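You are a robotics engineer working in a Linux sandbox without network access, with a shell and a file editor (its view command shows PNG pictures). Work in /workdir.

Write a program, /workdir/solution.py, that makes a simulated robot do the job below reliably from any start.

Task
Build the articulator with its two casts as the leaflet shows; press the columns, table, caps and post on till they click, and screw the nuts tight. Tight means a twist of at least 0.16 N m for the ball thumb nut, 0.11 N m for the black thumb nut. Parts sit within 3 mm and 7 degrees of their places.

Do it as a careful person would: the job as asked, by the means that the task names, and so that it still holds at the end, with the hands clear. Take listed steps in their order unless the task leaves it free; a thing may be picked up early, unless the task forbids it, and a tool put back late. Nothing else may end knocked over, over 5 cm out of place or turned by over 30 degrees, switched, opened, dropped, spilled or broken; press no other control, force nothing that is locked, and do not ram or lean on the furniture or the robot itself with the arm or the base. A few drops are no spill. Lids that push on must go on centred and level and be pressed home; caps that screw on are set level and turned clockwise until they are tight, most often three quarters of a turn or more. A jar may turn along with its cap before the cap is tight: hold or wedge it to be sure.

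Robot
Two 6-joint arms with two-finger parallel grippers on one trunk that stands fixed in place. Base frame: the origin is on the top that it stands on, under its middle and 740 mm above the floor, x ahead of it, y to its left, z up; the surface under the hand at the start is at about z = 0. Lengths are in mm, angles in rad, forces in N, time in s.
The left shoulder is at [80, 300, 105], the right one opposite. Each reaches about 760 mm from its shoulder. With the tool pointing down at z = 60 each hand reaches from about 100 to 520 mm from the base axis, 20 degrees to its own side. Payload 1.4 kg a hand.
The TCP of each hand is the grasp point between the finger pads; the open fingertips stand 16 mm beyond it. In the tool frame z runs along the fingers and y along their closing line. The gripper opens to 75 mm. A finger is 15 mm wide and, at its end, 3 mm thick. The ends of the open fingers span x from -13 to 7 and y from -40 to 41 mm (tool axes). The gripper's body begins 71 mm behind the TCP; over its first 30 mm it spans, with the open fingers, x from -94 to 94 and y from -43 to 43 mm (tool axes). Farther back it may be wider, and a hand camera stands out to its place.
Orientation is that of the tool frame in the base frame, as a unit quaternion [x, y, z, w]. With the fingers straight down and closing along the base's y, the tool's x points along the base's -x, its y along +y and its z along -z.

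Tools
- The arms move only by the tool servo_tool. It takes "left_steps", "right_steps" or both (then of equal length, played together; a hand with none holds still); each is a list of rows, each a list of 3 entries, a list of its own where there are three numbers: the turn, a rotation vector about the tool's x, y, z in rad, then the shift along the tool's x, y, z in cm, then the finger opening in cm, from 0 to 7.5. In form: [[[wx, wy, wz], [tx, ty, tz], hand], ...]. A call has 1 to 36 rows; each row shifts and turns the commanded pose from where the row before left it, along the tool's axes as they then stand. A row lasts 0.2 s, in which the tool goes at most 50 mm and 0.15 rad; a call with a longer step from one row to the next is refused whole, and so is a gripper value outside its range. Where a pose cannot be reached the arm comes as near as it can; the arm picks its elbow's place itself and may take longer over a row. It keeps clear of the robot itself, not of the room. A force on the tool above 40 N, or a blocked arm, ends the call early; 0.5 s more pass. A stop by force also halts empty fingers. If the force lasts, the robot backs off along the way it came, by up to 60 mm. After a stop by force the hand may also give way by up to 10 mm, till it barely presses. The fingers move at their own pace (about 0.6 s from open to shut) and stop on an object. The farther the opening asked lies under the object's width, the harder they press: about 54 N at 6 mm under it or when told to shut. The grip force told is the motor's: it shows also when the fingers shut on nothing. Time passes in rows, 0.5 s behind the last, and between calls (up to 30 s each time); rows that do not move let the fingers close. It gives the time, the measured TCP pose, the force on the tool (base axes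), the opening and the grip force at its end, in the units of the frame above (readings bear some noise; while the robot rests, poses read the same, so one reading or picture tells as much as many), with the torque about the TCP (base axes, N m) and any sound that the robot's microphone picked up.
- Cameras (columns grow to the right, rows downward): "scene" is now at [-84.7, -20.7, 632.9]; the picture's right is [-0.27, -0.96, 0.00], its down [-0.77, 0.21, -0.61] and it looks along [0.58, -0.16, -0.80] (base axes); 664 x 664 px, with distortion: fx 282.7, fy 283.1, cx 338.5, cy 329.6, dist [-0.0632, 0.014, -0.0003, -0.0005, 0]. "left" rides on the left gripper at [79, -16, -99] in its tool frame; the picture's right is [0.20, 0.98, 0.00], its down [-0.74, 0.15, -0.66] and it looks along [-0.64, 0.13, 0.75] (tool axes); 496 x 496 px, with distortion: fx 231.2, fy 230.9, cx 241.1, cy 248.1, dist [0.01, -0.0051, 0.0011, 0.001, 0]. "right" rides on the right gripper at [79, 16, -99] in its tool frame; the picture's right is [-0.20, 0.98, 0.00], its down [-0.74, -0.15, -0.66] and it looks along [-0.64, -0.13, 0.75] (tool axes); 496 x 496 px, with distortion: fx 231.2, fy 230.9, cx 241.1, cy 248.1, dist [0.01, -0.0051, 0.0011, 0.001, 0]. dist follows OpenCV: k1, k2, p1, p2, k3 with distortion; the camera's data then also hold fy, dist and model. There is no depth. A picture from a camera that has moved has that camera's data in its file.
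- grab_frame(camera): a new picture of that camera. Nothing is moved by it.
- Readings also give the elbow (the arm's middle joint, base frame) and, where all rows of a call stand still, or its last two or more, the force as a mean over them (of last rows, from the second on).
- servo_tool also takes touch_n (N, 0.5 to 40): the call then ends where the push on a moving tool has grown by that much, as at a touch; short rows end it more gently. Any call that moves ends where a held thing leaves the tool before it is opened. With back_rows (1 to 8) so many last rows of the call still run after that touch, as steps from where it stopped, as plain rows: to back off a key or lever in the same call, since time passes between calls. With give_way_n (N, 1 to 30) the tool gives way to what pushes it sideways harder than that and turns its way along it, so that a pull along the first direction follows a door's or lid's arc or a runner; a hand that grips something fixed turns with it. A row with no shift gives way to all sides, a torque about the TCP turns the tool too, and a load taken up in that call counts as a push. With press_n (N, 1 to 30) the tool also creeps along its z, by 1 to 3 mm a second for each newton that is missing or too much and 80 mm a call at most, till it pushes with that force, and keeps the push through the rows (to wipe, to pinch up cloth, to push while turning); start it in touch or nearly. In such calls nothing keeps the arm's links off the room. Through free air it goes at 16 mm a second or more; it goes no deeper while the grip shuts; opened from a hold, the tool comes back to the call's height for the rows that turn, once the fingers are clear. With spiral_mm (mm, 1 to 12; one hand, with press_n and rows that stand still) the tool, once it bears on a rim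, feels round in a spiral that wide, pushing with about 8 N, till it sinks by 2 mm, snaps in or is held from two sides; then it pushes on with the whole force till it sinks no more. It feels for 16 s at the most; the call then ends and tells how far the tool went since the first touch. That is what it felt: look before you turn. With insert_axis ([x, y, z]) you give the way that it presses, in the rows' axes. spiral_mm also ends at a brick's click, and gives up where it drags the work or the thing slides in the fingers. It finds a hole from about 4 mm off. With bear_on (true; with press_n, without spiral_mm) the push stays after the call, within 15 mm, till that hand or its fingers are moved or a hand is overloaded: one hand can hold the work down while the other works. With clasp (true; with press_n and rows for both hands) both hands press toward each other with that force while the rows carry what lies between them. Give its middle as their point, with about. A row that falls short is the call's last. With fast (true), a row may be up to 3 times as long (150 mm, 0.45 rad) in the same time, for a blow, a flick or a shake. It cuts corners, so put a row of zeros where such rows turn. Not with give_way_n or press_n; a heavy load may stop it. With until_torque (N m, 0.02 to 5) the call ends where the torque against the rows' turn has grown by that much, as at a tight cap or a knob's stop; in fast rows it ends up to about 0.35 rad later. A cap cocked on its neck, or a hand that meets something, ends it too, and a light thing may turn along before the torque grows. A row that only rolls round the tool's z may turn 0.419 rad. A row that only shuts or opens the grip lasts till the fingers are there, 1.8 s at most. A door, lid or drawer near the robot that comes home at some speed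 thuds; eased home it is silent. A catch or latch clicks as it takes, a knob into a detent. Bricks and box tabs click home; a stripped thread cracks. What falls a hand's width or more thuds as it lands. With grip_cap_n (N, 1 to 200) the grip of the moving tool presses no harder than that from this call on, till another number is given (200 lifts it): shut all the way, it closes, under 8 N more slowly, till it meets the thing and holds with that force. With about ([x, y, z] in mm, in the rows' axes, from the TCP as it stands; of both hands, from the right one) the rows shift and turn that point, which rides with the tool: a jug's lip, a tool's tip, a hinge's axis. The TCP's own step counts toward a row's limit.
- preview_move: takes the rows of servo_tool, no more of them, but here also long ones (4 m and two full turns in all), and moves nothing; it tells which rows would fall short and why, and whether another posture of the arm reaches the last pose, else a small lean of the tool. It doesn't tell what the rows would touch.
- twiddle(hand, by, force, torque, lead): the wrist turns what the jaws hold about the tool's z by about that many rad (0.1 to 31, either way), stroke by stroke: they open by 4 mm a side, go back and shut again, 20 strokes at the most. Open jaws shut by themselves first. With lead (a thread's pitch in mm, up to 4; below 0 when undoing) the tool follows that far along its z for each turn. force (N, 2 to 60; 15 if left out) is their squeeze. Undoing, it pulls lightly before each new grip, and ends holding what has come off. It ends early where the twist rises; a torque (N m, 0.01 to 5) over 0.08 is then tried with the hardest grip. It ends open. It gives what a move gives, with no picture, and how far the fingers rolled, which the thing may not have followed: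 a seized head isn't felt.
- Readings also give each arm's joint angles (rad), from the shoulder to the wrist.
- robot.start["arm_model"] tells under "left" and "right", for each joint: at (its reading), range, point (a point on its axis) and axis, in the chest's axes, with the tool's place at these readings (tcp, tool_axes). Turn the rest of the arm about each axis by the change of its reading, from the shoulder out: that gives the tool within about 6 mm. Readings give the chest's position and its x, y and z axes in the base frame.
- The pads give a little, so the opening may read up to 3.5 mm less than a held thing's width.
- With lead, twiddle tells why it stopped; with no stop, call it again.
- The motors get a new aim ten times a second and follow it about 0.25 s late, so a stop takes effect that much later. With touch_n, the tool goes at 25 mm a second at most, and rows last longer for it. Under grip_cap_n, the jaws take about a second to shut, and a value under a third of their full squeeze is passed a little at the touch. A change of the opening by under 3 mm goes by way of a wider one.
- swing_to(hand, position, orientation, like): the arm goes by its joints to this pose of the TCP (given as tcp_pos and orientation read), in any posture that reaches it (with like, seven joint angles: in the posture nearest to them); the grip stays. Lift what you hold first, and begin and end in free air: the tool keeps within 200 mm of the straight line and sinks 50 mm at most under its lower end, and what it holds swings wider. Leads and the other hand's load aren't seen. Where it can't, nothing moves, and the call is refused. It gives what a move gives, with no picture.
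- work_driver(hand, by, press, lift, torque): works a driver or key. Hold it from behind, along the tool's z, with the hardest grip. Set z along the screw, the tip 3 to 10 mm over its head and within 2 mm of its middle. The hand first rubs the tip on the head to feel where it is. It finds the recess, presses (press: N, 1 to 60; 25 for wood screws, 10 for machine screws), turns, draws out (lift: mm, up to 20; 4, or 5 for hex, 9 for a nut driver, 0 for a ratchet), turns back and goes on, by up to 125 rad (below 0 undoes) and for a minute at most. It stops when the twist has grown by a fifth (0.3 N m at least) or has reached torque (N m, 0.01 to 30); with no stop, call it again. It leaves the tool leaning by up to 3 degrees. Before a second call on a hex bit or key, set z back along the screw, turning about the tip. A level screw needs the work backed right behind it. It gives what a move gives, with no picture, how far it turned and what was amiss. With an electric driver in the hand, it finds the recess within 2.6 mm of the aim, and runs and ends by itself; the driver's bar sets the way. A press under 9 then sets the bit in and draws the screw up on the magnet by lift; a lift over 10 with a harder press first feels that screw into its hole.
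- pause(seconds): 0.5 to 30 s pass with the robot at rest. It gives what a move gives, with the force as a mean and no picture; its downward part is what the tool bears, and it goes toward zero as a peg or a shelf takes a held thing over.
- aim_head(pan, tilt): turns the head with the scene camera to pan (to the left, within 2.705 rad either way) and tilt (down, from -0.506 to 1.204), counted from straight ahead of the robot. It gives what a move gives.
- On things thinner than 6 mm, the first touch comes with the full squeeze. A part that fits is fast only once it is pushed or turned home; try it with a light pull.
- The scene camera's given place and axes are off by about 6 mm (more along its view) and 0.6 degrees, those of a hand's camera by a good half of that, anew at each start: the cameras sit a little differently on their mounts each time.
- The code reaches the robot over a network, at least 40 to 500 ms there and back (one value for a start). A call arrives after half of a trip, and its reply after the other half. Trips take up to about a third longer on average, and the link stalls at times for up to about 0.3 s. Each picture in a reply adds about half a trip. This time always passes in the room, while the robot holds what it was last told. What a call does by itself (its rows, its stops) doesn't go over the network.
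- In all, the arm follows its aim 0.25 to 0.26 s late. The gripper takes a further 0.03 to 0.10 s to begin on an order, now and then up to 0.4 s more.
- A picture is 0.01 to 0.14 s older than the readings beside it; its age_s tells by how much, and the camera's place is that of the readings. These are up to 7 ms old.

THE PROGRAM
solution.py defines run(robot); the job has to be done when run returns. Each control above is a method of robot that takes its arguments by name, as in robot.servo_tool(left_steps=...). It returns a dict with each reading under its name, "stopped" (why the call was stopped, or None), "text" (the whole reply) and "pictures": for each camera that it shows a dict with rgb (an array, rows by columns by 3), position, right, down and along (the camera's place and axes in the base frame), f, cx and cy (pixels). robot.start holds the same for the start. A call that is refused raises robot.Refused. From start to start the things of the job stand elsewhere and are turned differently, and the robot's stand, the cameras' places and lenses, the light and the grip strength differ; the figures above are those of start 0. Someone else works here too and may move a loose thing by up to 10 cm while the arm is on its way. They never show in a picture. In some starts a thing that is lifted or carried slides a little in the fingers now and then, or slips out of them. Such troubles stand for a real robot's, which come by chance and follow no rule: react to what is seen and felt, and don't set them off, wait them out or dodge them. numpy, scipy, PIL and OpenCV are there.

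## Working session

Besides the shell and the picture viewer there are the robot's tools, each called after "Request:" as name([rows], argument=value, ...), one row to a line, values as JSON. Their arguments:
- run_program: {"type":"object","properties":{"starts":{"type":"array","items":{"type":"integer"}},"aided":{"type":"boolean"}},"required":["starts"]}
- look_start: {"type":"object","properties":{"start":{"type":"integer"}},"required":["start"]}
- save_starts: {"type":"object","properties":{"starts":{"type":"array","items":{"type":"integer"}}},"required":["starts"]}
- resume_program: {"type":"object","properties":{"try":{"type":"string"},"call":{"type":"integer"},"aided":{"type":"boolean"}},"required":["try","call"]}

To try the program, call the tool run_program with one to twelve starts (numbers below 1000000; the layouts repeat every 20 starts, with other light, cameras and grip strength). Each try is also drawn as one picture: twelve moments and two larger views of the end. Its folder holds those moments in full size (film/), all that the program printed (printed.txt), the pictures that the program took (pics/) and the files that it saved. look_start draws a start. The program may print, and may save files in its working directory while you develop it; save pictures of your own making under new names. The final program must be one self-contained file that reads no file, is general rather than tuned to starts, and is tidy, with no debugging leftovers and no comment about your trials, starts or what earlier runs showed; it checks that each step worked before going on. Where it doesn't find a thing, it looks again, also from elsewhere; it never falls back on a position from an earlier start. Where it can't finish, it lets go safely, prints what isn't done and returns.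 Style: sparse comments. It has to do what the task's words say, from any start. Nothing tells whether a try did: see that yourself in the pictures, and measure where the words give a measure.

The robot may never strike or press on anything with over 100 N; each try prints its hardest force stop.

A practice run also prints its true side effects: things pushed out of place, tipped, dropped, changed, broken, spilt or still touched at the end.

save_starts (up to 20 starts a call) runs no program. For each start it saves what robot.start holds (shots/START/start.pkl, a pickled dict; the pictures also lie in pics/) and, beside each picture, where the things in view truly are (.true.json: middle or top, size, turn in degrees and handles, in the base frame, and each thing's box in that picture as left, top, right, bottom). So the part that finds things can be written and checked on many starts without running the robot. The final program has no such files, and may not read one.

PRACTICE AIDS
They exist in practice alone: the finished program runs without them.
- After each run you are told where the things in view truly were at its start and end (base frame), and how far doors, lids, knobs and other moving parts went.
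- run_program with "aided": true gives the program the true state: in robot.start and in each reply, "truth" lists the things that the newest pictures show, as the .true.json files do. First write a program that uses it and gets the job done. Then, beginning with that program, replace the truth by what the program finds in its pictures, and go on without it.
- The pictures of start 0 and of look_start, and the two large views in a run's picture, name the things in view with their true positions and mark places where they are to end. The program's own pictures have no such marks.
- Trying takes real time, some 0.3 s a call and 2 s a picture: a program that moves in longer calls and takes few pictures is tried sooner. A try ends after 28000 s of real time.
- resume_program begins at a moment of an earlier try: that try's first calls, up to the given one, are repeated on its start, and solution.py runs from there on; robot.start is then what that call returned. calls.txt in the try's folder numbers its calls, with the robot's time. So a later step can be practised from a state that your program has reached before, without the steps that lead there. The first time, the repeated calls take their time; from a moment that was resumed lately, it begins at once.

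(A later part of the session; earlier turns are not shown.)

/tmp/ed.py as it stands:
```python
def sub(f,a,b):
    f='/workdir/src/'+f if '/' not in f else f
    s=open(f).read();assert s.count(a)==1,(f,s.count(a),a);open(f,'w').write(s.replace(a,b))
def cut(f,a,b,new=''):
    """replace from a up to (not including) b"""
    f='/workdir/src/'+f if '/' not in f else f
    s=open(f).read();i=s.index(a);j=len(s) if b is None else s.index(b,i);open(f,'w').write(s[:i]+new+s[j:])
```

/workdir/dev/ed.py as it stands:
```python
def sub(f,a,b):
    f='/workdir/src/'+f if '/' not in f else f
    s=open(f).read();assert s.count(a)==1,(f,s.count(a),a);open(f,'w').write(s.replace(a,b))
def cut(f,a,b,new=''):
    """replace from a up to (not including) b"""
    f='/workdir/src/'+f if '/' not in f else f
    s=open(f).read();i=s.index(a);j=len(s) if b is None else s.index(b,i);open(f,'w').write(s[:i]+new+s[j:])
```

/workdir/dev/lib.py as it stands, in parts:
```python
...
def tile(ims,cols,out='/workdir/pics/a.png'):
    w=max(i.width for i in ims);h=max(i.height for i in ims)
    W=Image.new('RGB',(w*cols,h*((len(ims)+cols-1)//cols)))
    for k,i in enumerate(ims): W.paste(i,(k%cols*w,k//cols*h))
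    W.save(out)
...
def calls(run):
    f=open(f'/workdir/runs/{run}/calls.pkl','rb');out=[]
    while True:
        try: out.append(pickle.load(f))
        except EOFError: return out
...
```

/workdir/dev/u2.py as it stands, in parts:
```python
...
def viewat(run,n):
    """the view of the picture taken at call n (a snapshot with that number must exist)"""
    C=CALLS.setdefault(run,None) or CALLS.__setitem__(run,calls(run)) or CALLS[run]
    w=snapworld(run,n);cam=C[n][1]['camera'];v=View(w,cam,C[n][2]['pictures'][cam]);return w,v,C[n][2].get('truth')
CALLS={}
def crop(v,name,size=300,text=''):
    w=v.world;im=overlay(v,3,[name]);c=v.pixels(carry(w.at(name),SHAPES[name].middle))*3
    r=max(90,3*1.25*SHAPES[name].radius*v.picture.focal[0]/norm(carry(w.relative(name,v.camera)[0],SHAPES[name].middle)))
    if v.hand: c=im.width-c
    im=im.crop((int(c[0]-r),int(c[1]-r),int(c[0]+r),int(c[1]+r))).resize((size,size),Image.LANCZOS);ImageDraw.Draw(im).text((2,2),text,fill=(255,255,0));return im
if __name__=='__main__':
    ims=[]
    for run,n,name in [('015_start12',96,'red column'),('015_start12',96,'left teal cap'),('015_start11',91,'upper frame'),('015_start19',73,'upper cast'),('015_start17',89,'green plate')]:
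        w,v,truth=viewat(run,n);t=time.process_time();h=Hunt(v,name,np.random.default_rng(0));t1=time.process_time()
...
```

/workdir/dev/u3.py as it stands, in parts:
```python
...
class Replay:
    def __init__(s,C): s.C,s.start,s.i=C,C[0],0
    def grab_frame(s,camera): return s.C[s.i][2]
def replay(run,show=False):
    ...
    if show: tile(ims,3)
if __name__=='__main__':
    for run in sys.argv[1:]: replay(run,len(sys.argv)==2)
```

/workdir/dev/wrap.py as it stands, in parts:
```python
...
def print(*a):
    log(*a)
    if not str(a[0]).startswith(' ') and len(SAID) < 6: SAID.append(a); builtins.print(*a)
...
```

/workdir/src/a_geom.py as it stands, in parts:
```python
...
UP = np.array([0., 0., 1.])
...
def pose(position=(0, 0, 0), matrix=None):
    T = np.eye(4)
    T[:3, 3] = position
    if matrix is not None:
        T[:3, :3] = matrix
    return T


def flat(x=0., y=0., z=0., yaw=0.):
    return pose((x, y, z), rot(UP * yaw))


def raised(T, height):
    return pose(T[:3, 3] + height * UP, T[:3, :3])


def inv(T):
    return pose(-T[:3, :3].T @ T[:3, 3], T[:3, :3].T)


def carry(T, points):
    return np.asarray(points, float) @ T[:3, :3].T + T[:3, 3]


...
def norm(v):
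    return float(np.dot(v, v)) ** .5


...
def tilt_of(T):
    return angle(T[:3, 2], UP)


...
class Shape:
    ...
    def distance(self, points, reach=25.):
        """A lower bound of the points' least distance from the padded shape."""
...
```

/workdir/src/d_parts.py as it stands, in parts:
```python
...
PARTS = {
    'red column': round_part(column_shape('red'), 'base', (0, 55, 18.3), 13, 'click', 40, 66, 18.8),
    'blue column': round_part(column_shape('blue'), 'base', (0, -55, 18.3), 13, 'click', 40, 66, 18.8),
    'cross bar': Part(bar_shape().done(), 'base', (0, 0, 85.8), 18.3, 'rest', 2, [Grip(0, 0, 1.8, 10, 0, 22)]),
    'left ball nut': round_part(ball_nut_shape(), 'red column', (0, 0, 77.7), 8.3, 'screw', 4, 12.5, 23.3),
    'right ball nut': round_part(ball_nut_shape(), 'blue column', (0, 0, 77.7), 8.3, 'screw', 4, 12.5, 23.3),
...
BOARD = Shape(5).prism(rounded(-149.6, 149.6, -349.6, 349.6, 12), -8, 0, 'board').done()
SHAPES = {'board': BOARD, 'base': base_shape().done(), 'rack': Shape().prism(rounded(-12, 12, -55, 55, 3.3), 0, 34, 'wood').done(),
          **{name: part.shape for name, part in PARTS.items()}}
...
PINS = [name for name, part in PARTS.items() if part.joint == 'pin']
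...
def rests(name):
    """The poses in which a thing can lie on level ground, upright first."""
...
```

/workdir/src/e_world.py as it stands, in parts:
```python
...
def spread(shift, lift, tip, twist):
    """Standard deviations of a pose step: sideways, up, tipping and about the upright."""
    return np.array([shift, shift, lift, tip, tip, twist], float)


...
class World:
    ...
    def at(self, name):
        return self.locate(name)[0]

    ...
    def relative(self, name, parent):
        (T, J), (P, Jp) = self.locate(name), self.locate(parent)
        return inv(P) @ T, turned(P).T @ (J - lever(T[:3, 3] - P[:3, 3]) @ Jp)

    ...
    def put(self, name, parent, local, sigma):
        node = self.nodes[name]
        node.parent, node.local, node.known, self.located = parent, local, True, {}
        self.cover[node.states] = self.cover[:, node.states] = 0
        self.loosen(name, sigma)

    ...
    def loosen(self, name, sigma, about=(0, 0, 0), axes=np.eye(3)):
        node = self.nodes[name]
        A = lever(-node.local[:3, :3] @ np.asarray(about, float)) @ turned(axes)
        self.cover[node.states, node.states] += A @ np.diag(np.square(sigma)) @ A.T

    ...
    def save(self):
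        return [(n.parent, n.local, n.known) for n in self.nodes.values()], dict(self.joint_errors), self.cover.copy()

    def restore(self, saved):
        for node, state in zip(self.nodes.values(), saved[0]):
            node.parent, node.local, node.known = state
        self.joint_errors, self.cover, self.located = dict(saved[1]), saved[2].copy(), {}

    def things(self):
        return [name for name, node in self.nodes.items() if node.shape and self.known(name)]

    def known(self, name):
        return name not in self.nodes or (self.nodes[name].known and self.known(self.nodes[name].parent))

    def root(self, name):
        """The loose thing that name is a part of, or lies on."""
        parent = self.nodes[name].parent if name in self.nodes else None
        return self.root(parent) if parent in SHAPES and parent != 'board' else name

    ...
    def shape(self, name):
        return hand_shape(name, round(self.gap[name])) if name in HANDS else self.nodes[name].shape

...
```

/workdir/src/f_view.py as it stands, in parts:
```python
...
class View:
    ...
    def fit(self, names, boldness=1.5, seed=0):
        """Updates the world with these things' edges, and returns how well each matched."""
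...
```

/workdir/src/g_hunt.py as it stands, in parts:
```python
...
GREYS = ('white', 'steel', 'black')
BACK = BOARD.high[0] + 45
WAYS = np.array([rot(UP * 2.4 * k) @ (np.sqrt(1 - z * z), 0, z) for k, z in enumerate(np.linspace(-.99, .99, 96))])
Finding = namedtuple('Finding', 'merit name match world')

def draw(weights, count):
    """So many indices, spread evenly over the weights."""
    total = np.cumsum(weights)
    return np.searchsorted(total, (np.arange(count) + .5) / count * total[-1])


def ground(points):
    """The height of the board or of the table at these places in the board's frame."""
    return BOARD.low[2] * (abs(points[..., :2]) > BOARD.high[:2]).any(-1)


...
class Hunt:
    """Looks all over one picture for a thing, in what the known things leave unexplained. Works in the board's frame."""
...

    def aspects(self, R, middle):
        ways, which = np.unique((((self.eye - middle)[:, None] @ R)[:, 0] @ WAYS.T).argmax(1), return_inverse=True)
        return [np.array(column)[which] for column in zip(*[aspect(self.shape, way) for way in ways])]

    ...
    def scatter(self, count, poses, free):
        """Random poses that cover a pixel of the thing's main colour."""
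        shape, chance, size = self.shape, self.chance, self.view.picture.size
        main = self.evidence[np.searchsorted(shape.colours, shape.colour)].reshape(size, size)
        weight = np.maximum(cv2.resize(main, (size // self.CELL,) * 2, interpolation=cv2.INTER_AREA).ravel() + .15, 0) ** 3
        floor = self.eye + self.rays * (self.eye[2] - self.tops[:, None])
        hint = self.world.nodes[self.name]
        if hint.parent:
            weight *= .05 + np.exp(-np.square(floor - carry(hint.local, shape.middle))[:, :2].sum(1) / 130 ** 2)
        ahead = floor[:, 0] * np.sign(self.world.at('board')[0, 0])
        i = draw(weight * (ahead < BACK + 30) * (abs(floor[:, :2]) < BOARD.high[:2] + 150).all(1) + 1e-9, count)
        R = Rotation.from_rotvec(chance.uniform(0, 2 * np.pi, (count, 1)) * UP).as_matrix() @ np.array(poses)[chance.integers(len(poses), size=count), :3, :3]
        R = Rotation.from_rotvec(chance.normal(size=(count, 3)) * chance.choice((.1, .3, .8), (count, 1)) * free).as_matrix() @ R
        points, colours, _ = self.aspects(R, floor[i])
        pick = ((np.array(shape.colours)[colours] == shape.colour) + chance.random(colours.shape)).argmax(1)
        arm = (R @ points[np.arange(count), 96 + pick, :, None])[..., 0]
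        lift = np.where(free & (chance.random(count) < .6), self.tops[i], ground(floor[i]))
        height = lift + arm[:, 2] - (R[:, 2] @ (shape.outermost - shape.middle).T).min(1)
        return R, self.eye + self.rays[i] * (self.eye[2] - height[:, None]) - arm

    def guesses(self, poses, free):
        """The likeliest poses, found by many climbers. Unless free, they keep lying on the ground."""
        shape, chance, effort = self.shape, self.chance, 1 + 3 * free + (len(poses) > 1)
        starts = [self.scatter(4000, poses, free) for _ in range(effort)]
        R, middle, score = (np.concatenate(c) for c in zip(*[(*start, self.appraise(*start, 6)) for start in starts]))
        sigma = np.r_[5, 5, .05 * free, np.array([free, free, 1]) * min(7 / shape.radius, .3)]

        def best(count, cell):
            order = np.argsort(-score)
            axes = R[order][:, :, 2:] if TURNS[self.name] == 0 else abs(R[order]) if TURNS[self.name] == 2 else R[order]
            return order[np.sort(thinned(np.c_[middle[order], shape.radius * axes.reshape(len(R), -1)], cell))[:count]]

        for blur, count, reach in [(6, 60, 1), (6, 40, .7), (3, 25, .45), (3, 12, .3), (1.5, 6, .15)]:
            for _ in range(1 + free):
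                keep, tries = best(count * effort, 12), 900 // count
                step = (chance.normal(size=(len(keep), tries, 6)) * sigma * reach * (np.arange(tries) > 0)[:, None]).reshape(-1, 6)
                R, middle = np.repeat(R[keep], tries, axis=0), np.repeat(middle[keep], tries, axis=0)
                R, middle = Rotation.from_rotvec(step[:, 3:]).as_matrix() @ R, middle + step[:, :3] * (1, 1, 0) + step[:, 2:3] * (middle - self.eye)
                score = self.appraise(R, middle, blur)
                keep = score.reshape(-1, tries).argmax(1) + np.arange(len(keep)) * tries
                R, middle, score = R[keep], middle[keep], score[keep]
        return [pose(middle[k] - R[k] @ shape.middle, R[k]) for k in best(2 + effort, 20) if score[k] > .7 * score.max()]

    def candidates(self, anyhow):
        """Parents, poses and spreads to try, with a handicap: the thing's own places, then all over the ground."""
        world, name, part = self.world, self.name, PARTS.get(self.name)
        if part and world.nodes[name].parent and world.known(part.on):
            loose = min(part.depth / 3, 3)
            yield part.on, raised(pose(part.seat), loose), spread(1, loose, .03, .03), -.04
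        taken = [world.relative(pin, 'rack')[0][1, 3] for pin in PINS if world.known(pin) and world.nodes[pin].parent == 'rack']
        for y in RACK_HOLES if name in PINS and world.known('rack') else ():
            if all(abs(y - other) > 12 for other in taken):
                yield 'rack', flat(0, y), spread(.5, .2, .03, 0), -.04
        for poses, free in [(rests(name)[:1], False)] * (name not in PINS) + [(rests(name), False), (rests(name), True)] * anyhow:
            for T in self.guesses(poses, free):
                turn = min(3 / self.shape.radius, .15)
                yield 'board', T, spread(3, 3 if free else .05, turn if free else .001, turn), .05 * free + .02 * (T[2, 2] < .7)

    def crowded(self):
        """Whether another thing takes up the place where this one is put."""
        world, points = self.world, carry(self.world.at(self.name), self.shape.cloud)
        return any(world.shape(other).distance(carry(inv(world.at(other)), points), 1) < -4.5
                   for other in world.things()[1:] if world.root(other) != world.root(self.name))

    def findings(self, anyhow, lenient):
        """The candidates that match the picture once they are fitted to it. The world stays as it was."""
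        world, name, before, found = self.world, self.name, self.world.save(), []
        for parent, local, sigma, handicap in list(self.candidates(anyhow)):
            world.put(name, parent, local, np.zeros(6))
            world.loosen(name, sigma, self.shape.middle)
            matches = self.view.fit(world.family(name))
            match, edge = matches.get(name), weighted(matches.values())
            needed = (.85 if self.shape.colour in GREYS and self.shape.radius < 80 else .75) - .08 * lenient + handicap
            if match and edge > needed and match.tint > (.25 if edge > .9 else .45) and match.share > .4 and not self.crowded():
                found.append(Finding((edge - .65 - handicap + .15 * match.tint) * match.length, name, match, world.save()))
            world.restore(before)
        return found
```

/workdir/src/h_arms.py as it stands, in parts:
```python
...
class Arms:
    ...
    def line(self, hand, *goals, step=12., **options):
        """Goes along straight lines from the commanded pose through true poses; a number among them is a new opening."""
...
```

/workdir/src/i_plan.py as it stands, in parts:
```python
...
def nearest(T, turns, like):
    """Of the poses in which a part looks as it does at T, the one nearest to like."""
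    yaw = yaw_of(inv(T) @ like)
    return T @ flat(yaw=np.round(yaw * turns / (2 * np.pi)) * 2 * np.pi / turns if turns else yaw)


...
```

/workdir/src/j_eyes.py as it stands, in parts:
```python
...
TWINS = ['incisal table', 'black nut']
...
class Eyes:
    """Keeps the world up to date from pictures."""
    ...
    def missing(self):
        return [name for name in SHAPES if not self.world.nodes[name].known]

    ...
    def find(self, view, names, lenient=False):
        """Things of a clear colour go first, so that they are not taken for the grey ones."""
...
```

```bash
cd /workdir; python3 dev/u3.py 015_start17 | cut -c1-700; python3 - <<'E'
exec(open('/workdir/dev/u2.py').read().split("if __name__")[0]);exec(open('/workdir/dev/u3.py').read().split("if __name__")[0])
_f=Hunt.findings;ims=[]
def findings(s,*a):
    F=_f(s,*a)
    if 'column' in s.name:
        b=s.world.save()
        print(s.name,[(s.world.nodes[s.name].parent,T[:2,3]+(305,-85)) for _,T,_,_ in s.candidates(False)])
        for f in F:
            s.world.restore(f.world);print(s.name,f.merit,f.match,s.world.nodes[s.name].local[:3,3]+(305,-85,0));ims.append(crop(s.view,s.name))
        s.world.restore(b)
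    return F
Hunt.findings=findings
replay('015_start17');tile(ims,4,'/workdir/pics/b.png')
E
```

```text
5 {'base': [0.88, 632.29, 0.89, 0.95], 'rack': [0.97, 182.15, 0.83, 1.0], 'red column': [0.98, 90.12, 0.66, 0.98], 'blue column': [0.98, 93.35, 0.87, 0.98], 'left ball nut': [0.81, 79.45, 0.74, 0.84], 'right ball nut': [0.76, 80.78, 0.81, 0.84], 'green plate': [0.99, 167.58, 0.92, 1.0], 'lower cast': [0.9, 168.66, 0.94, 0.74], 'wax bite': [0.89, 119.17, 0.88, 1.0], 'orange plate': [0.85, 165.67, 0.84, 1.0], 'left teal cap': [0.97, 74.27, 0.9, 1.0], 'right teal cap': [0.95, 73.14, 0.94, 1.0], 'red cap': [0.99, 48.94, 0.79, 1.0]}
7 {'upper cast': [0.97, 397.78, 0.99, 0.81], 'upper frame': [0.86, 585.76, 0.93, 0.8], 'left lock pin': [0.99, 76.5, 0.63, 0.58], 'right lock pin': [0.97, 70.82, 0.65, 0.58]}
9 {'cross bar': [0.99, 436.45, 0.98, 1.0], 'black nut': [0.97, 89.71, 0.83, 1.0], 'post': [0.99, 94.41, 0.96, 1.0]}
12 {}
14 {'incisal table': [0.89, 148.48, 0.88, 1.0]}
17 {'incisal pin': [0.97, 181.94, 0.67, 0.72]}
015_start17 [9, 5, 2, 2, 1, 0] 22s missing [] bad {'red column': ([430.0, 154.0], 0.0, 0.0), 'blue column': ([428.0, 225.0], 0.0, 0.0)}
red column [(None, array([422.27, 156.51])), (None, array([430.29, 156.05])), (None, array([430.14, 155.92]))]
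red column 37.19710092378631 Match(edge=np.float64(0.9605830835811561), length=np.float64(91.98719057302594), tint=np.float32(0.6252635), share=np.float64(0.9793103448275862)) [421.54 155.15  -0.  ]
red column 38.50778177770281 Match(edge=np.float64(0.97755229936579), length=np.float64(90.12150336766588), tint=np.float32(0.66490054), share=np.float64(0.9791666666666666)) [427.14 156.94  -8.  ]
red column 38.23915376787944 Match(edge=np.float64(0.9686674451152747), length=np.float64(90.0829325418179), tint=np.float32(0.7054725), share=np.float64(0.9791666666666666)) [428.48 157.22  -8.  ]
blue column [(None, array([429.34, 222.98])), (None, array([424.15, 220.48]))]
blue column 41.97909035580449 Match(edge=np.float64(0.9665118777527644), length=np.float64(93.92914736563874), tint=np.float32(0.86940706), share=np.float64(0.9791666666666666)) [421.46 220.15  -0.  ]
blue column 41.7374789031846 Match(edge=np.float64(0.9677939525573686), length=np.float64(93.3246378471267), tint=np.float32(0.86289984), share=np.float64(0.9793103448275862)) [427.88 223.05  -8.  ]
blue column 42.375109339806365 Match(edge=np.float64(0.9760406690084934), length=np.float64(93.35566774150723), tint=np.float32(0.8524649), share=np.float64(0.9793103448275862)) [427.01 222.94  -8.  ]
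015_start17 [9, 5, 2, 2, 1, 0] 23s missing [] bad {'red column': ([429.0, 154.0], 0.0, 0.0), 'blue column': ([428.0, 225.0], 0.0, 0.0)}
```

```bash
cd /workdir; python3 - <<'E'
exec(open('/workdir/dev/ed.py').read())
cut('g_hunt.py',"        ahead = floor[:, 0]","        R = Rotation.from_rotvec(chance.uniform","""        i = draw(weight * self.nearby(floor) + 1e-9, count)
""")
cut('g_hunt.py',"        lift = np.where(free","    def guesses(","""        height = arm[:, 2] - (R[:, 2] @ (shape.outermost - shape.middle).T).min(1)
        middle = self.eye + self.rays[i] * (self.eye[2] - height[:, None]) - arm
        return R, middle - self.rays[i] * np.where(free & (chance.random(count) < .6), self.tops[i], ground(middle))[:, None]

""")
sub('g_hunt.py',"    def aspects(self","""    def nearby(self, points):
        ahead = points[..., 0] * np.sign(self.world.at('board')[0, 0])
        return (ahead < BACK + 50) & (abs(points[..., :2]) < BOARD.high[:2] + 150).all(-1)

    def aspects(self""")
cut('g_hunt.py',"    def crowded(","    def findings(",'''    def possible(self):
        """Whether the thing could be where it is put: near the board, and neither in the ground nor in another thing."""
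        world, points = self.world, carry(self.world.relative(self.name, 'board')[0], self.shape.cloud)
        return (self.nearby(points.mean(0)) and (points[:, 2] - ground(points)).min() > -6
                and all(world.shape(other).distance(carry(world.relative('board', other)[0], points), 1) > -4.5
                        for other in world.things()[1:] if world.root(other) != world.root(self.name)))

''')
sub('g_hunt.py',"not self.crowded()","self.possible()")
E
python3 - <<'E'
exec(open('/workdir/dev/u2.py').read().split("if __name__")[0]);exec(open('/workdir/dev/u3.py').read().split("if __name__")[0])
_f=Hunt.findings;ims=[]
def findings(s,*a):
    F=_f(s,*a)
    if s.name in TWINS:
        b=s.world.save();w=s.world
        for p,T,sg,h in list(s.candidates(False))[:2]:
            w.put(s.name,p,T,sg);m=s.view.fit([s.name]).get(s.name)
            if m and m.edge>.6: print(s.name,w.nodes[s.name].local[:3,3]+(305,-85,0),np.round(m,2),s.possible());ims.append(crop(s.view,s.name,200,s.name))
            w.restore(b)
    return F
Hunt.findings=findings
replay('015_start18',True);tile(ims,6,'/workdir/pics/b.png')
E
```

```text
5 {'base': [0.86, 615.89, 0.9, 0.95], 'rack': [0.96, 177.13, 0.79, 1.0], 'red column': [0.99, 88.52, 0.67, 0.98], 'blue column': [0.98, 91.54, 0.83, 0.98], 'left ball nut': [0.81, 77.06, 0.82, 0.84], 'right ball nut': [0.79, 79.68, 0.77, 0.85], 'green plate': [0.99, 163.62, 0.92, 1.0], 'lower cast': [0.98, 172.13, 0.93, 0.78], 'wax bite': [0.97, 115.61, 0.89, 1.0], 'orange plate': [0.87, 161.32, 0.78, 1.0], 'left teal cap': [0.98, 71.22, 0.93, 1.0], 'right teal cap': [0.98, 72.29, 0.95, 1.0], 'red cap': [1.0, 46.78, 0.76, 1.0]}
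7 {'upper cast': [0.97, 397.34, 0.97, 0.8], 'upper frame': [0.87, 595.68, 0.96, 0.83], 'left lock pin': [0.94, 75.4, 0.7, 0.58], 'right lock pin': [0.96, 69.92, 0.72, 0.58]}
incisal table [300.27 156.02   0.  ] [  0.77 114.61   0.89   1.  ] True
incisal table [300.55 156.34  -0.  ] [  0.79 114.49   0.9    1.  ] True
black nut [299.69 154.51   0.  ] [  0.8  109.89   0.85   1.  ] True
black nut [405.5  -49.72   0.  ] [ 0.98 90.48  0.83  1.  ] True
black nut [299.61 154.69   0.  ] [  0.76 109.88   0.88   1.  ] True
incisal table [300.51 156.47  -0.  ] [  0.78 114.65   0.89   1.  ] True
9 {'cross bar': [0.99, 436.75, 0.97, 1.0], 'incisal table': [0.96, 94.54, 0.78, 1.0], 'post': [0.97, 92.97, 1.0, 1.0]}
incisal table [300.42 155.97   0.  ] [  0.78 220.61   0.89   1.  ] True
12 {}
black nut [299.49 154.18   0.  ] [  0.6  140.     0.91   1.  ] True
incisal table [300.64 155.1    0.  ] [  0.8  148.16   0.87   1.  ] True
14 {}
incisal table [ 860.23 -259.41   -8.  ] [ 0.68 29.2   0.99  0.51] False
17 {'incisal pin': [0.96, 178.71, 0.78, 0.72]}
19 {}
black nut [300.11 154.53   0.  ] [  0.62 181.04   0.92   1.  ] True
incisal table [300.2  155.87   0.  ] [  0.84 192.6    0.9    1.  ] True
incisal table [300.19 155.77   0.  ] [  0.81 189.79   0.91   1.  ] True
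21 {}
015_start18 [9, 5, 2, 2, 2, 1, 1, 1] 25s missing ['black nut'] bad {'incisal table': ([407.0, -49.0], 0.0, 0.0)}
```

View /workdir/pics/b.png

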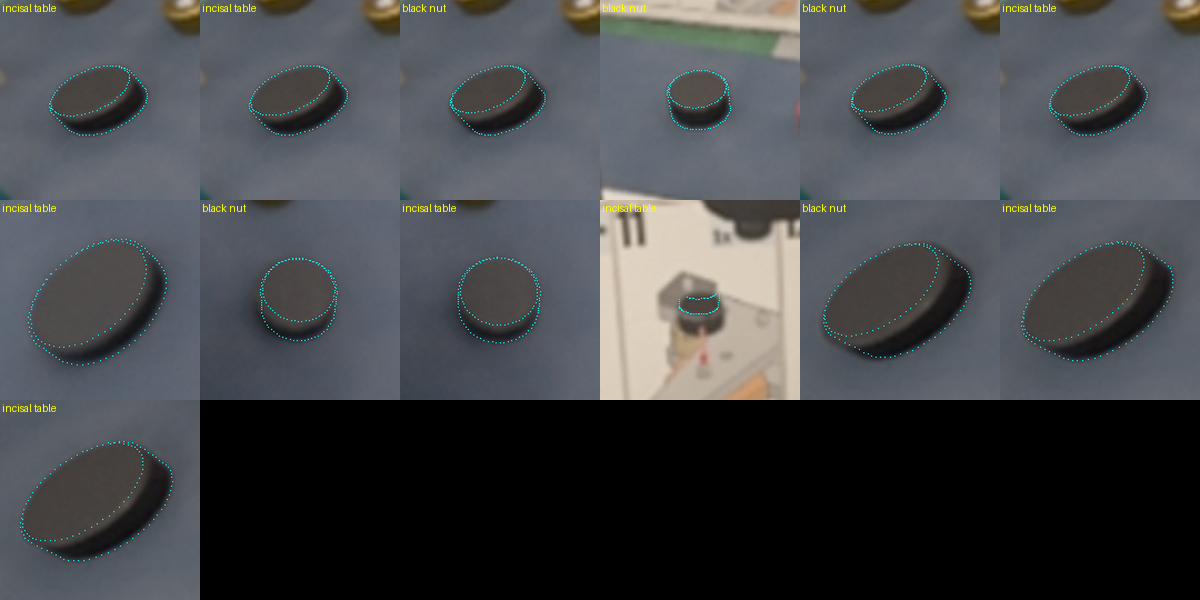

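```bash
cd /workdir; python3 - <<'E'
exec(open('/workdir/dev/ed.py').read())
sub('g_hunt.py',"(.85 if self.shape.colour in GREYS and self.shape.radius < 80 else .75)","(.85 if self.shape.colour in GREYS[:2] and self.shape.radius < 80 else .74)")
E
(python3 dev/u3.py 015_start{8,9,10,11,12,13} 014_start3 013_start{0,1,2} > /tmp/a.txt 2>&1 &  python3 dev/u3.py 015_start{14,15,16,17,18,19} 014_start4 013_start{5,6,8} > /tmp/b.txt 2>&1; wait; cat /tmp/a.txt /tmp/b.txt | cut -c1-250)
```

```text
015_start8 [9, 6, 2, 1, 1, 0] 18s missing [] bad {}
015_start9 [9, 5, 2, 2, 2, 1, 0] 16s missing [] bad {'incisal pin': ([412.0, -253.0], 0.0, 0.07)}
015_start10 [9, 5, 2, 1, 1, 1, 1, 1] 20s missing ['incisal pin'] bad {}
015_start11 [9, 6, 2, 1, 1, 1, 0] 16s missing [] bad {}
015_start12 [9, 5, 2, 1, 1, 0] 16s missing [] bad {}
015_start13 [9, 5, 2, 1, 1, 0] 16s missing [] bad {'incisal pin': ([412.0, -251.0], 0.0, 0.06)}
014_start3 [9, 5, 2, 1, 1, 0] 15s missing [] bad {}
013_start0 [9, 5, 1, 1, 1, 0] 17s missing [] bad {'incisal table': ([407.0, -50.0], 0.0, 0.0), 'black nut': ([301.0, 154.0], 0.0, 0.0)}
013_start1 [9, 4, 1, 1, 1, 1, 1, 1] 18s missing ['incisal pin'] bad {}
013_start2 [9, 5, 1, 1, 1, 1, 0] 18s missing [] bad {'incisal table': ([407.0, -49.0], 0.0, 0.0), 'black nut': ([300.0, 156.0], 0.0, 0.0)}
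015_start14 [9, 5, 2, 1, 1, 1, 0] 19s missing [] bad {'incisal table': ([407.0, -49.0], 0.0, 0.0), 'black nut': ([300.0, 154.0], 0.0, 0.0), 'incisal pin': ([413.0, -252.0], 0.0, 0.06)}
015_start15 [9, 5, 2, 1, 1, 1, 0] 17s missing [] bad {'lower cast': ([231.0, -300.0], 0.0, 0.0), 'upper cast': ([231.0, -398.0], 0.0, 0.0), 'orange plate': ([321.0, -243.0], 0.0, 0.0), 'upper frame': ([431.0, -363.0], 0.0, 0.0), 'left lock pin': ([41
015_start16 [9, 5, 2, 1, 1, 1, 0] 19s missing [] bad {}
015_start17 [9, 5, 1, 1, 1, 0] 16s missing [] bad {}
015_start18 [9, 5, 1, 1, 1, 0] 17s missing [] bad {'incisal table': ([407.0, -49.0], 0.0, 0.0), 'black nut': ([300.0, 154.0], 0.0, 0.0)}
015_start19 [9, 6, 2, 1, 1, 0] 17s missing [] bad {}
014_start4 [9, 5, 2, 1, 1, 0] 16s missing [] bad {}
013_start5 [9, 5, 1, 1, 1, 0] 16s missing [] bad {}
013_start6 [9, 6, 2, 1, 1, 0] 16s missing [] bad {'incisal pin': ([413.0, -251.0], 0.0, 0.06)}
013_start8 [9, 7, 2, 1, 1, 0] 17s missing [] bad {}
```

```bash
cd /workdir; python3 - <<'E'
exec(open('/workdir/dev/u2.py').read().split("if __name__")[0]);exec(open('/workdir/dev/u3.py').read().split("if __name__")[0])
_f=Hunt.findings;ims=[]
def findings(s,*a):
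    F=_f(s,*a)
    if s.name=='incisal pin':
        b=s.world.save();w=s.world
        for p,T,sg,h in list(s.candidates(False)):
            w.put(s.name,p,T,sg*0);w.loosen(s.name,sg,s.shape.middle);m=s.view.fit([s.name]).get(s.name)
            if m: print(s.name,w.nodes[s.name].local[:3,3],np.round(m,2),s.possible());ims.append(crop(s.view,s.name,250,str(np.round(m,2))))
            w.restore(b)
    return F
Hunt.findings=findings
replay('015_start10');replay('013_start1');tile(ims,6,'/workdir/pics/b.png')
E
```

```text
incisal pin [-0.16  0.46  0.  ] [ 0.41 35.87  0.09  0.14] True
incisal pin [  0.39 -39.66   0.  ] [ 1.   18.67  0.12  0.09] True
incisal pin [  0.38 -39.75   0.  ] [ 1.   31.6   0.3   0.12] True
incisal pin [  0.47 -41.5   -0.01] [  0.76 175.23   0.7    0.71] True
incisal pin [ -1.29 -42.     0.04] [  0.79 252.58   0.7    0.57] True
incisal pin [ -0.02 -39.99  -0.  ] [ 0.89 61.6   0.05  0.15] True
015_start10 [9, 5, 2, 1, 1, 1, 1, 1] 20s missing ['incisal pin'] bad {}
incisal pin [ 0.05 40.03 -0.  ] [ 0.81 60.12  0.32  0.22] True
incisal pin [ 0.24 40.5   0.01] [  0.67 175.85   0.65   0.72] True
incisal pin [ 1.64 41.55  0.03] [  0.75 310.25   0.69   0.72] True
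013_start1 [9, 4, 1, 1, 1, 1, 1, 1] 17s missing ['incisal pin'] bad {}
```

View /workdir/pics/b.png

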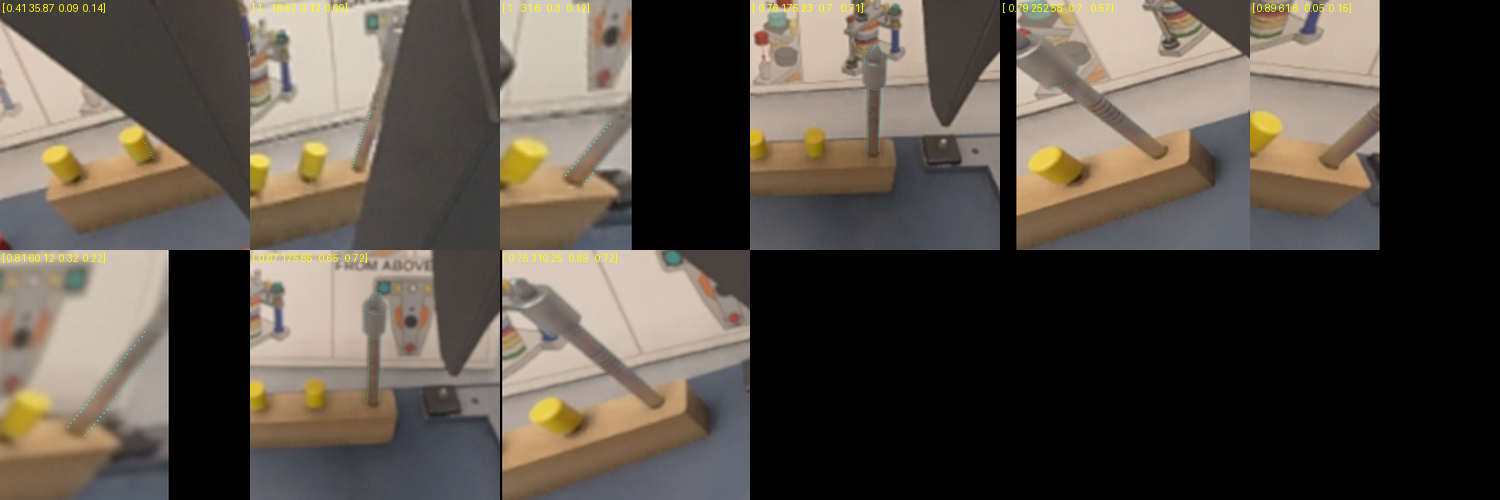

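```bash
cd /workdir; python3 - <<'E'
exec(open('/workdir/dev/ed.py').read())
cut('g_hunt.py',"    def candidates(","    def possible(",'''    def candidates(self, anyhow):
        """What to try: the thing's own places, then all over the ground."""
        world, name, part, turn = self.world, self.name, PARTS.get(self.name), min(3 / self.shape.radius, .15)
        if part and world.nodes[name].parent and world.known(part.on):
            loose = min(part.depth / 3, 3)
            yield Guess(part.on, raised(pose(part.seat), loose), spread(1, loose, .03, .03), part.depth * UP, -.06)
        taken = [world.nodes[pin].local[1, 3] for pin in PINS if world.nodes[pin].parent == 'rack']
        for y in RACK_HOLES if name in PINS and world.known('rack') else ():
            if all(abs(y - other) > 12 for other in taken):
                yield Guess('rack', flat(0, y), spread(.6, .2, .05, 0), 20 * UP, -.1)
        for poses, free in [(rests(name)[:1], False)] * (name not in PINS) + [(rests(name), False), (rests(name), True)] * anyhow:
            for T in self.guesses(poses, free):
                sigma = spread(3, 3, turn, turn) if free else spread(3, .05, .001, turn)
                yield Guess('board', T, sigma, self.shape.middle, .05 * free + .02 * (T[2, 2] < .7))

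''')
sub('g_hunt.py',"for parent, local, sigma, handicap in list","for parent, local, sigma, pivot, handicap in list")
sub('g_hunt.py',"world.loosen(name, sigma, self.shape.middle)","world.loosen(name, sigma, pivot)")
sub('g_hunt.py',"Finding = namedtuple","Guess = namedtuple('Guess', 'parent local sigma pivot handicap')\nFinding = namedtuple")
E
(python3 dev/u3.py 015_start{8,9,10,11,12,13} 014_start3 013_start{0,1,2} > /tmp/a.txt 2>&1 &  python3 dev/u3.py 015_start{14,15,16,17,18,19} 014_start4 013_start{5,6,8} > /tmp/b.txt 2>&1; wait; cat /tmp/a.txt /tmp/b.txt | cut -c1-200)
python3 - <<'E'
exec(open('/workdir/dev/u2.py').read().split("if __name__")[0])
C=calls('015_start12')
t=[c[2].get('truth') for c in C[1:] if c[2]][-1]
print(t[:3]);print([x['name'] for x in t])
E
```

```text
015_start8 [9, 6, 2, 1, 1, 0] 18s missing [] bad {}
015_start9 [9, 5, 2, 2, 2, 0] 15s missing [] bad {}
015_start10 [9, 5, 2, 1, 1, 0] 15s missing [] bad {}
015_start11 [9, 6, 2, 1, 1, 0] 16s missing [] bad {}
015_start12 [9, 5, 2, 1, 1, 0] 15s missing [] bad {}
015_start13 [9, 5, 2, 1, 1, 0] 16s missing [] bad {}
014_start3 [9, 5, 2, 1, 1, 0] 15s missing [] bad {}
013_start0 [9, 5, 1, 1, 1, 0] 16s missing [] bad {}
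013_start1 [9, 4, 1, 1, 1, 0] 16s missing [] bad {}
013_start2 [9, 5, 2, 2, 1, 0] 18s missing [] bad {}
015_start14 [9, 5, 2, 1, 1, 0] 18s missing [] bad {}
015_start15 [9, 5, 2, 1, 1, 0] 16s missing [] bad {'lower cast': ([231.0, -300.0], 0.0, 0.0), 'upper cast': ([231.0, -397.0], 0.0, 0.0), 'incisal pin': ([415.0, -253.0], 0.0, 0.04)}
015_start16 [9, 5, 2, 1, 1, 0] 15s missing [] bad {}
015_start17 [9, 5, 1, 1, 1, 0] 16s missing [] bad {}
015_start18 [9, 5, 1, 1, 1, 0] 16s missing [] bad {'incisal table': ([407.0, -49.0], 0.0, 0.0), 'black nut': ([300.0, 154.0], 0.0, 0.0)}
015_start19 [9, 6, 2, 1, 1, 0] 17s missing [] bad {}
014_start4 [9, 5, 2, 1, 1, 0] 15s missing [] bad {}
013_start5 [9, 5, 1, 1, 1, 0] 16s missing [] bad {}
013_start6 [9, 6, 2, 0] 16s missing [] bad {}
013_start8 [9, 6, 2, 1, 1, 0] 18s missing [] bad {}
[{'name': 'cross bar', 'centre': [230.0, 55.0, 13.0], 'size': [136.0, 22.0, 10.0], 'yaw': -90.0, 'tilt': 0, 'foot_top_z': [8.0, 18.0]}, {'name': 'green mounting plate', 'centre': [225.0, -200.0, 16.0], 'size': [64.0, 55.0, 16.0], 'yaw': -90.0, 'tilt': 0, 'foot_top_z': [8.0, 24.0]}, {'name': 'yellow lower cast', 'centre': [230.0, -297.0, 28.0], 'size': [64.0, 55.0, 40.0], 'yaw': -90.0, 'tilt': 0, 'foot_top_z': [8.0, 48.0]}]
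['cross bar', 'green mounting plate', 'yellow lower cast', 'pink wax bite', 'blue upper cast', 'orange mounting plate', 'upper frame', 'yellow lock pin', 'yellow lock pin', 'incisal pin', 'red column', 'blue column', 'ball thumb nut', 'ball thumb nut', 'incisal table', 'black thumb nut']
```

```bash
cd /workdir; cat > dev/u4.py <<'E'
"""find dropped things in recorded pictures"""
exec(open('/workdir/dev/u2.py').read().split("if __name__")[0])
KEY={'green plate':'green mounting plate','lower cast':'yellow lower cast','wax bite':'pink wax bite','upper cast':'blue upper cast','orange plate':'orange mounting plate','left lock pin':'yellow lock pin','right lock pin':'yellow lock pin','left ball nut':'ball thumb nut','right ball nut':'ball thumb nut','black nut':'black thumb nut','left teal cap':'teal','right teal cap':'teal'}
def test(run,which):
    ims=[];C=CALLS[run]=calls(run)
    snaps=[int(f[-8:-4]) for f in sorted(glob.glob(f'/workdir/runs/{run}/snap/*.pkl'))]
    snaps=[n for n in snaps[1:] if C[n][0]=='grab_frame' and C[n][1]['camera']!='scene']
    for n in snaps[which]:
        w,v,truth=viewat(run,n);E=Eyes(None,w,None);was=E.missing();t=time.process_time();E.find(v,was);line=[]
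        B=flat(305,-85,8)@inv(nearest(w.at('board'),2,np.eye(4)))
        for name in was:
            cands=[x for x in truth if KEY.get(name,name) in x['name']]
            if w.known(name):
                T=B@w.at(name);P=carry(T,SHAPES[name].corners);c=carry(T,SHAPES[name].middle)
                x=min(cands,key=lambda x:norm(c-x['centre']),default=None)
                s=f"{name} tilt{np.degrees(tilt_of(T)):.0f}"+(f"/{x['tilt']} d{norm(c-x['centre']):.0f}" if x else f' {c.round()}')+f" e{v.matches[name].edge:.2f}";line.append(s)
                ims.append(crop(v,name,200,f'{n} '+s))
        print(run[4:],n,f'{time.process_time()-t:.0f}s',' | '.join(line),'-- miss',[m for m in E.missing()],flush=True)
    return ims
if __name__=='__main__':
    ims=[]
    for run in sys.argv[2:]: ims+=test('015_start'+run,slice(-6,None))
    tile(ims,9,f'/workdir/pics/{sys.argv[1]}.png')
E
(python3 dev/u4.py a 8 11 > /tmp/a.txt 2>&1 &  python3 dev/u4.py b 12 17 19 > /tmp/b.txt 2>&1; wait; cat /tmp/a.txt /tmp/b.txt | cut -c1-330)
```

```text
start8 79 20s  -- miss ['red column', 'left ball nut', 'incisal table', 'wax bite', 'black nut', 'post', 'left teal cap']
Traceback (most recent call last):
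  File "/workdir/dev/u4.py", line 22, in <module>
    for run in sys.argv[2:]: ims+=test('015_start'+run,slice(-6,None))
                                  ~~~~^^^^^^^^^^^^^^^^^^^^^^^^^^^^^^^^
  File "/workdir/dev/u4.py", line 16, in test
    s=f"{name} tilt{np.degrees(tilt_of(T)):.0f}"+(f"/{x['tilt']} d{norm(c-x['centre']):.0f}" if x else f' {c.round()}')+f" e{v.matches[name].edge:.2f}";line.append(s)
                                                                                                                             ~~~~~~~~~^^^^^^
KeyError: 'black nut'
start12 91 14s  -- miss ['red column', 'left ball nut', 'incisal table', 'post', 'left teal cap']
start12 93 13s incisal table tilt1/0 d1 e0.94 | post tilt0 [325. 186.  24.] e0.98 | left teal cap tilt180 [295.  40.  14.] e0.98 -- miss ['red column', 'left ball nut']
start12 96 13s red column tilt90/90 d0 e0.97 | left ball nut tilt0/0 d1 e0.93 | incisal table tilt1/0 d2 e0.92 | post tilt0 [325. 185.  24.] e0.99 | left teal cap tilt6 [296.  40.  14.] e0.98 -- miss []
start12 98 13s post tilt0 [325. 184.  24.] e1.00 | left teal cap tilt180 [295.  40.  14.] e0.98 -- miss ['red column', 'left ball nut', 'incisal table']
Traceback (most recent call last):
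  File "/workdir/dev/u4.py", line 22, in <module>
    for run in sys.argv[2:]: ims+=test('015_start'+run,slice(-6,None))
                                  ~~~~^^^^^^^^^^^^^^^^^^^^^^^^^^^^^^^^
  File "/workdir/dev/u4.py", line 16, in test
    s=f"{name} tilt{np.degrees(tilt_of(T)):.0f}"+(f"/{x['tilt']} d{norm(c-x['centre']):.0f}" if x else f' {c.round()}')+f" e{v.matches[name].edge:.2f}";line.append(s)
                                                                                                                             ~~~~~~~~~^^^^^^
KeyError: 'incisal table'
```

```bash
cd /workdir; python3 - <<'E'
exec(open('/workdir/dev/ed.py').read())
sub('/workdir/dev/u4.py','''f" e{v.matches[name].edge:.2f}"''','''(f" e{v.matches[name].edge:.2f}" if name in v.matches else ' swapped')''')
E
(python3 dev/u4.py a 8 11 > /tmp/a.txt 2>&1 &  python3 dev/u4.py b 12 17 19 > /tmp/b.txt 2>&1; wait; cat /tmp/a.txt /tmp/b.txt | cut -c1-330)
```

```text
start8 79 23s  -- miss ['red column', 'left ball nut', 'incisal table', 'wax bite', 'black nut', 'post', 'left teal cap']
start8 81 22s incisal table tilt0/0 d231 e0.99 | black nut tilt180/0 d230 swapped | post tilt0 [337. -77.  24.] e0.93 | left teal cap tilt0 [274. 173.  14.] e0.94 -- miss ['red column', 'left ball nut', 'wax bite']
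start8 84 28s red column tilt90/90 d18 e0.95 | left ball nut tilt0/0 d1 e0.87 | incisal table tilt180/0 d1 e0.86 | wax bite tilt0/0 d1 e0.90 | black nut tilt0/0 d0 e0.97 | left teal cap tilt8 [274. 173.  13.] e0.93 -- miss ['post']
start8 86 21s left ball nut tilt0/0 d1 e0.81 | incisal table tilt0/0 d0 e0.87 | wax bite tilt0/0 d1 e0.94 | left teal cap tilt10 [272. 172.  17.] e0.95 -- miss ['red column', 'black nut', 'post']
start8 89 23s black nut tilt4/0 d3 e0.98 -- miss ['red column', 'left ball nut', 'incisal table', 'wax bite', 'post', 'left teal cap']
start8 91 21s  -- miss ['red column', 'left ball nut', 'incisal table', 'wax bite', 'black nut', 'post', 'left teal cap']
start11 89 16s upper cast tilt0/0 d1 e1.00 | orange plate tilt0/0 d1 e0.99 -- miss ['upper frame', 'incisal pin', 'right lock pin']
start11 91 15s upper cast tilt0/0 d1 e0.96 | orange plate tilt0/0 d1 e0.89 | right lock pin tilt90/90 d1 e0.79 -- miss ['upper frame', 'incisal pin']
start11 94 13s upper cast tilt0/0 d1 e0.96 | right lock pin tilt90/90 d1 e0.86 -- miss ['orange plate', 'upper frame', 'incisal pin']
start11 96 14s  -- miss ['upper cast', 'orange plate', 'upper frame', 'incisal pin', 'right lock pin']
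start11 99 14s upper cast tilt0/0 d1 e0.99 | orange plate tilt4/0 d3 e0.98 | upper frame tilt25/25 d1 e0.96 -- miss ['incisal pin', 'right lock pin']
start11 101 15s upper cast tilt0/0 d1 e1.00 | orange plate tilt0/0 d1 e0.99 -- miss ['upper frame', 'incisal pin', 'right lock pin']
start12 91 15s  -- miss ['red column', 'left ball nut', 'incisal table', 'post', 'left teal cap']
start12 93 16s incisal table tilt1/0 d1 e0.94 | post tilt0 [325. 186.  24.] e0.98 | left teal cap tilt180 [295.  40.  14.] e0.98 -- miss ['red column', 'left ball nut']
start12 96 16s red column tilt90/90 d0 e0.97 | left ball nut tilt0/0 d1 e0.93 | incisal table tilt1/0 d2 e0.92 | post tilt0 [325. 185.  24.] e0.99 | left teal cap tilt6 [296.  40.  14.] e0.98 -- miss []
start12 98 15s post tilt0 [325. 184.  24.] e1.00 | left teal cap tilt180 [295.  40.  14.] e0.98 -- miss ['red column', 'left ball nut', 'incisal table']
start12 101 14s left ball nut tilt90/0 d455 e0.77 | incisal table tilt0/0 d217 swapped -- miss ['red column', 'post', 'left teal cap']
start12 103 14s  -- miss ['red column', 'left ball nut', 'incisal table', 'post', 'left teal cap']
start17 87 16s  -- miss ['green plate', 'lower cast', 'black nut', 'left lock pin', 'red cap']
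start17 89 17s green plate tilt2/0 d4 e0.90 | black nut tilt0/0 d0 e0.96 | left lock pin tilt90/90 d2 e0.83 | red cap tilt0 [361. -84.  14.] e0.97 -- miss ['lower cast']
start17 92 20s black nut tilt0/0 d228 swapped | left lock pin tilt90/90 d1 e0.87 | red cap tilt0 [361. -85.  14.] e1.00 -- miss ['green plate', 'lower cast']
start17 94 14s  -- miss ['green plate', 'lower cast', 'black nut', 'left lock pin', 'red cap']
start17 97 17s black nut tilt0/0 d228 swapped | red cap tilt0 [360. -84.  14.] e1.00 -- miss ['green plate', 'lower cast', 'left lock pin']
start17 99 13s  -- miss ['green plate', 'lower cast', 'black nut', 'left lock pin', 'red cap']
start19 71 18s upper frame tilt0/0 d1 e0.89 | right lock pin tilt1/3 d0 e0.96 -- miss ['upper cast', 'orange plate', 'incisal pin']
start19 73 14s upper frame tilt0/0 d1 e0.88 -- miss ['upper cast', 'orange plate', 'incisal pin', 'right lock pin']
start19 76 13s right lock pin tilt2/3 d0 e0.95 -- miss ['upper cast', 'orange plate', 'upper frame', 'incisal pin']
start19 78 14s right lock pin tilt2/3 d0 e0.95 -- miss ['upper cast', 'orange plate', 'upper frame', 'incisal pin']
start19 81 14s orange plate tilt20/21 d0 e0.84 | upper frame tilt1/0 d3 e0.94 | incisal pin tilt4/4 d0 e0.92 | right lock pin tilt1/3 d0 e0.94 -- miss ['upper cast']
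start19 83 12s upper frame tilt0/0 d1 e0.92 | incisal pin tilt4/4 d0 e0.95 | right lock pin tilt2/3 d1 e0.94 -- miss ['upper cast', 'orange plate']
```

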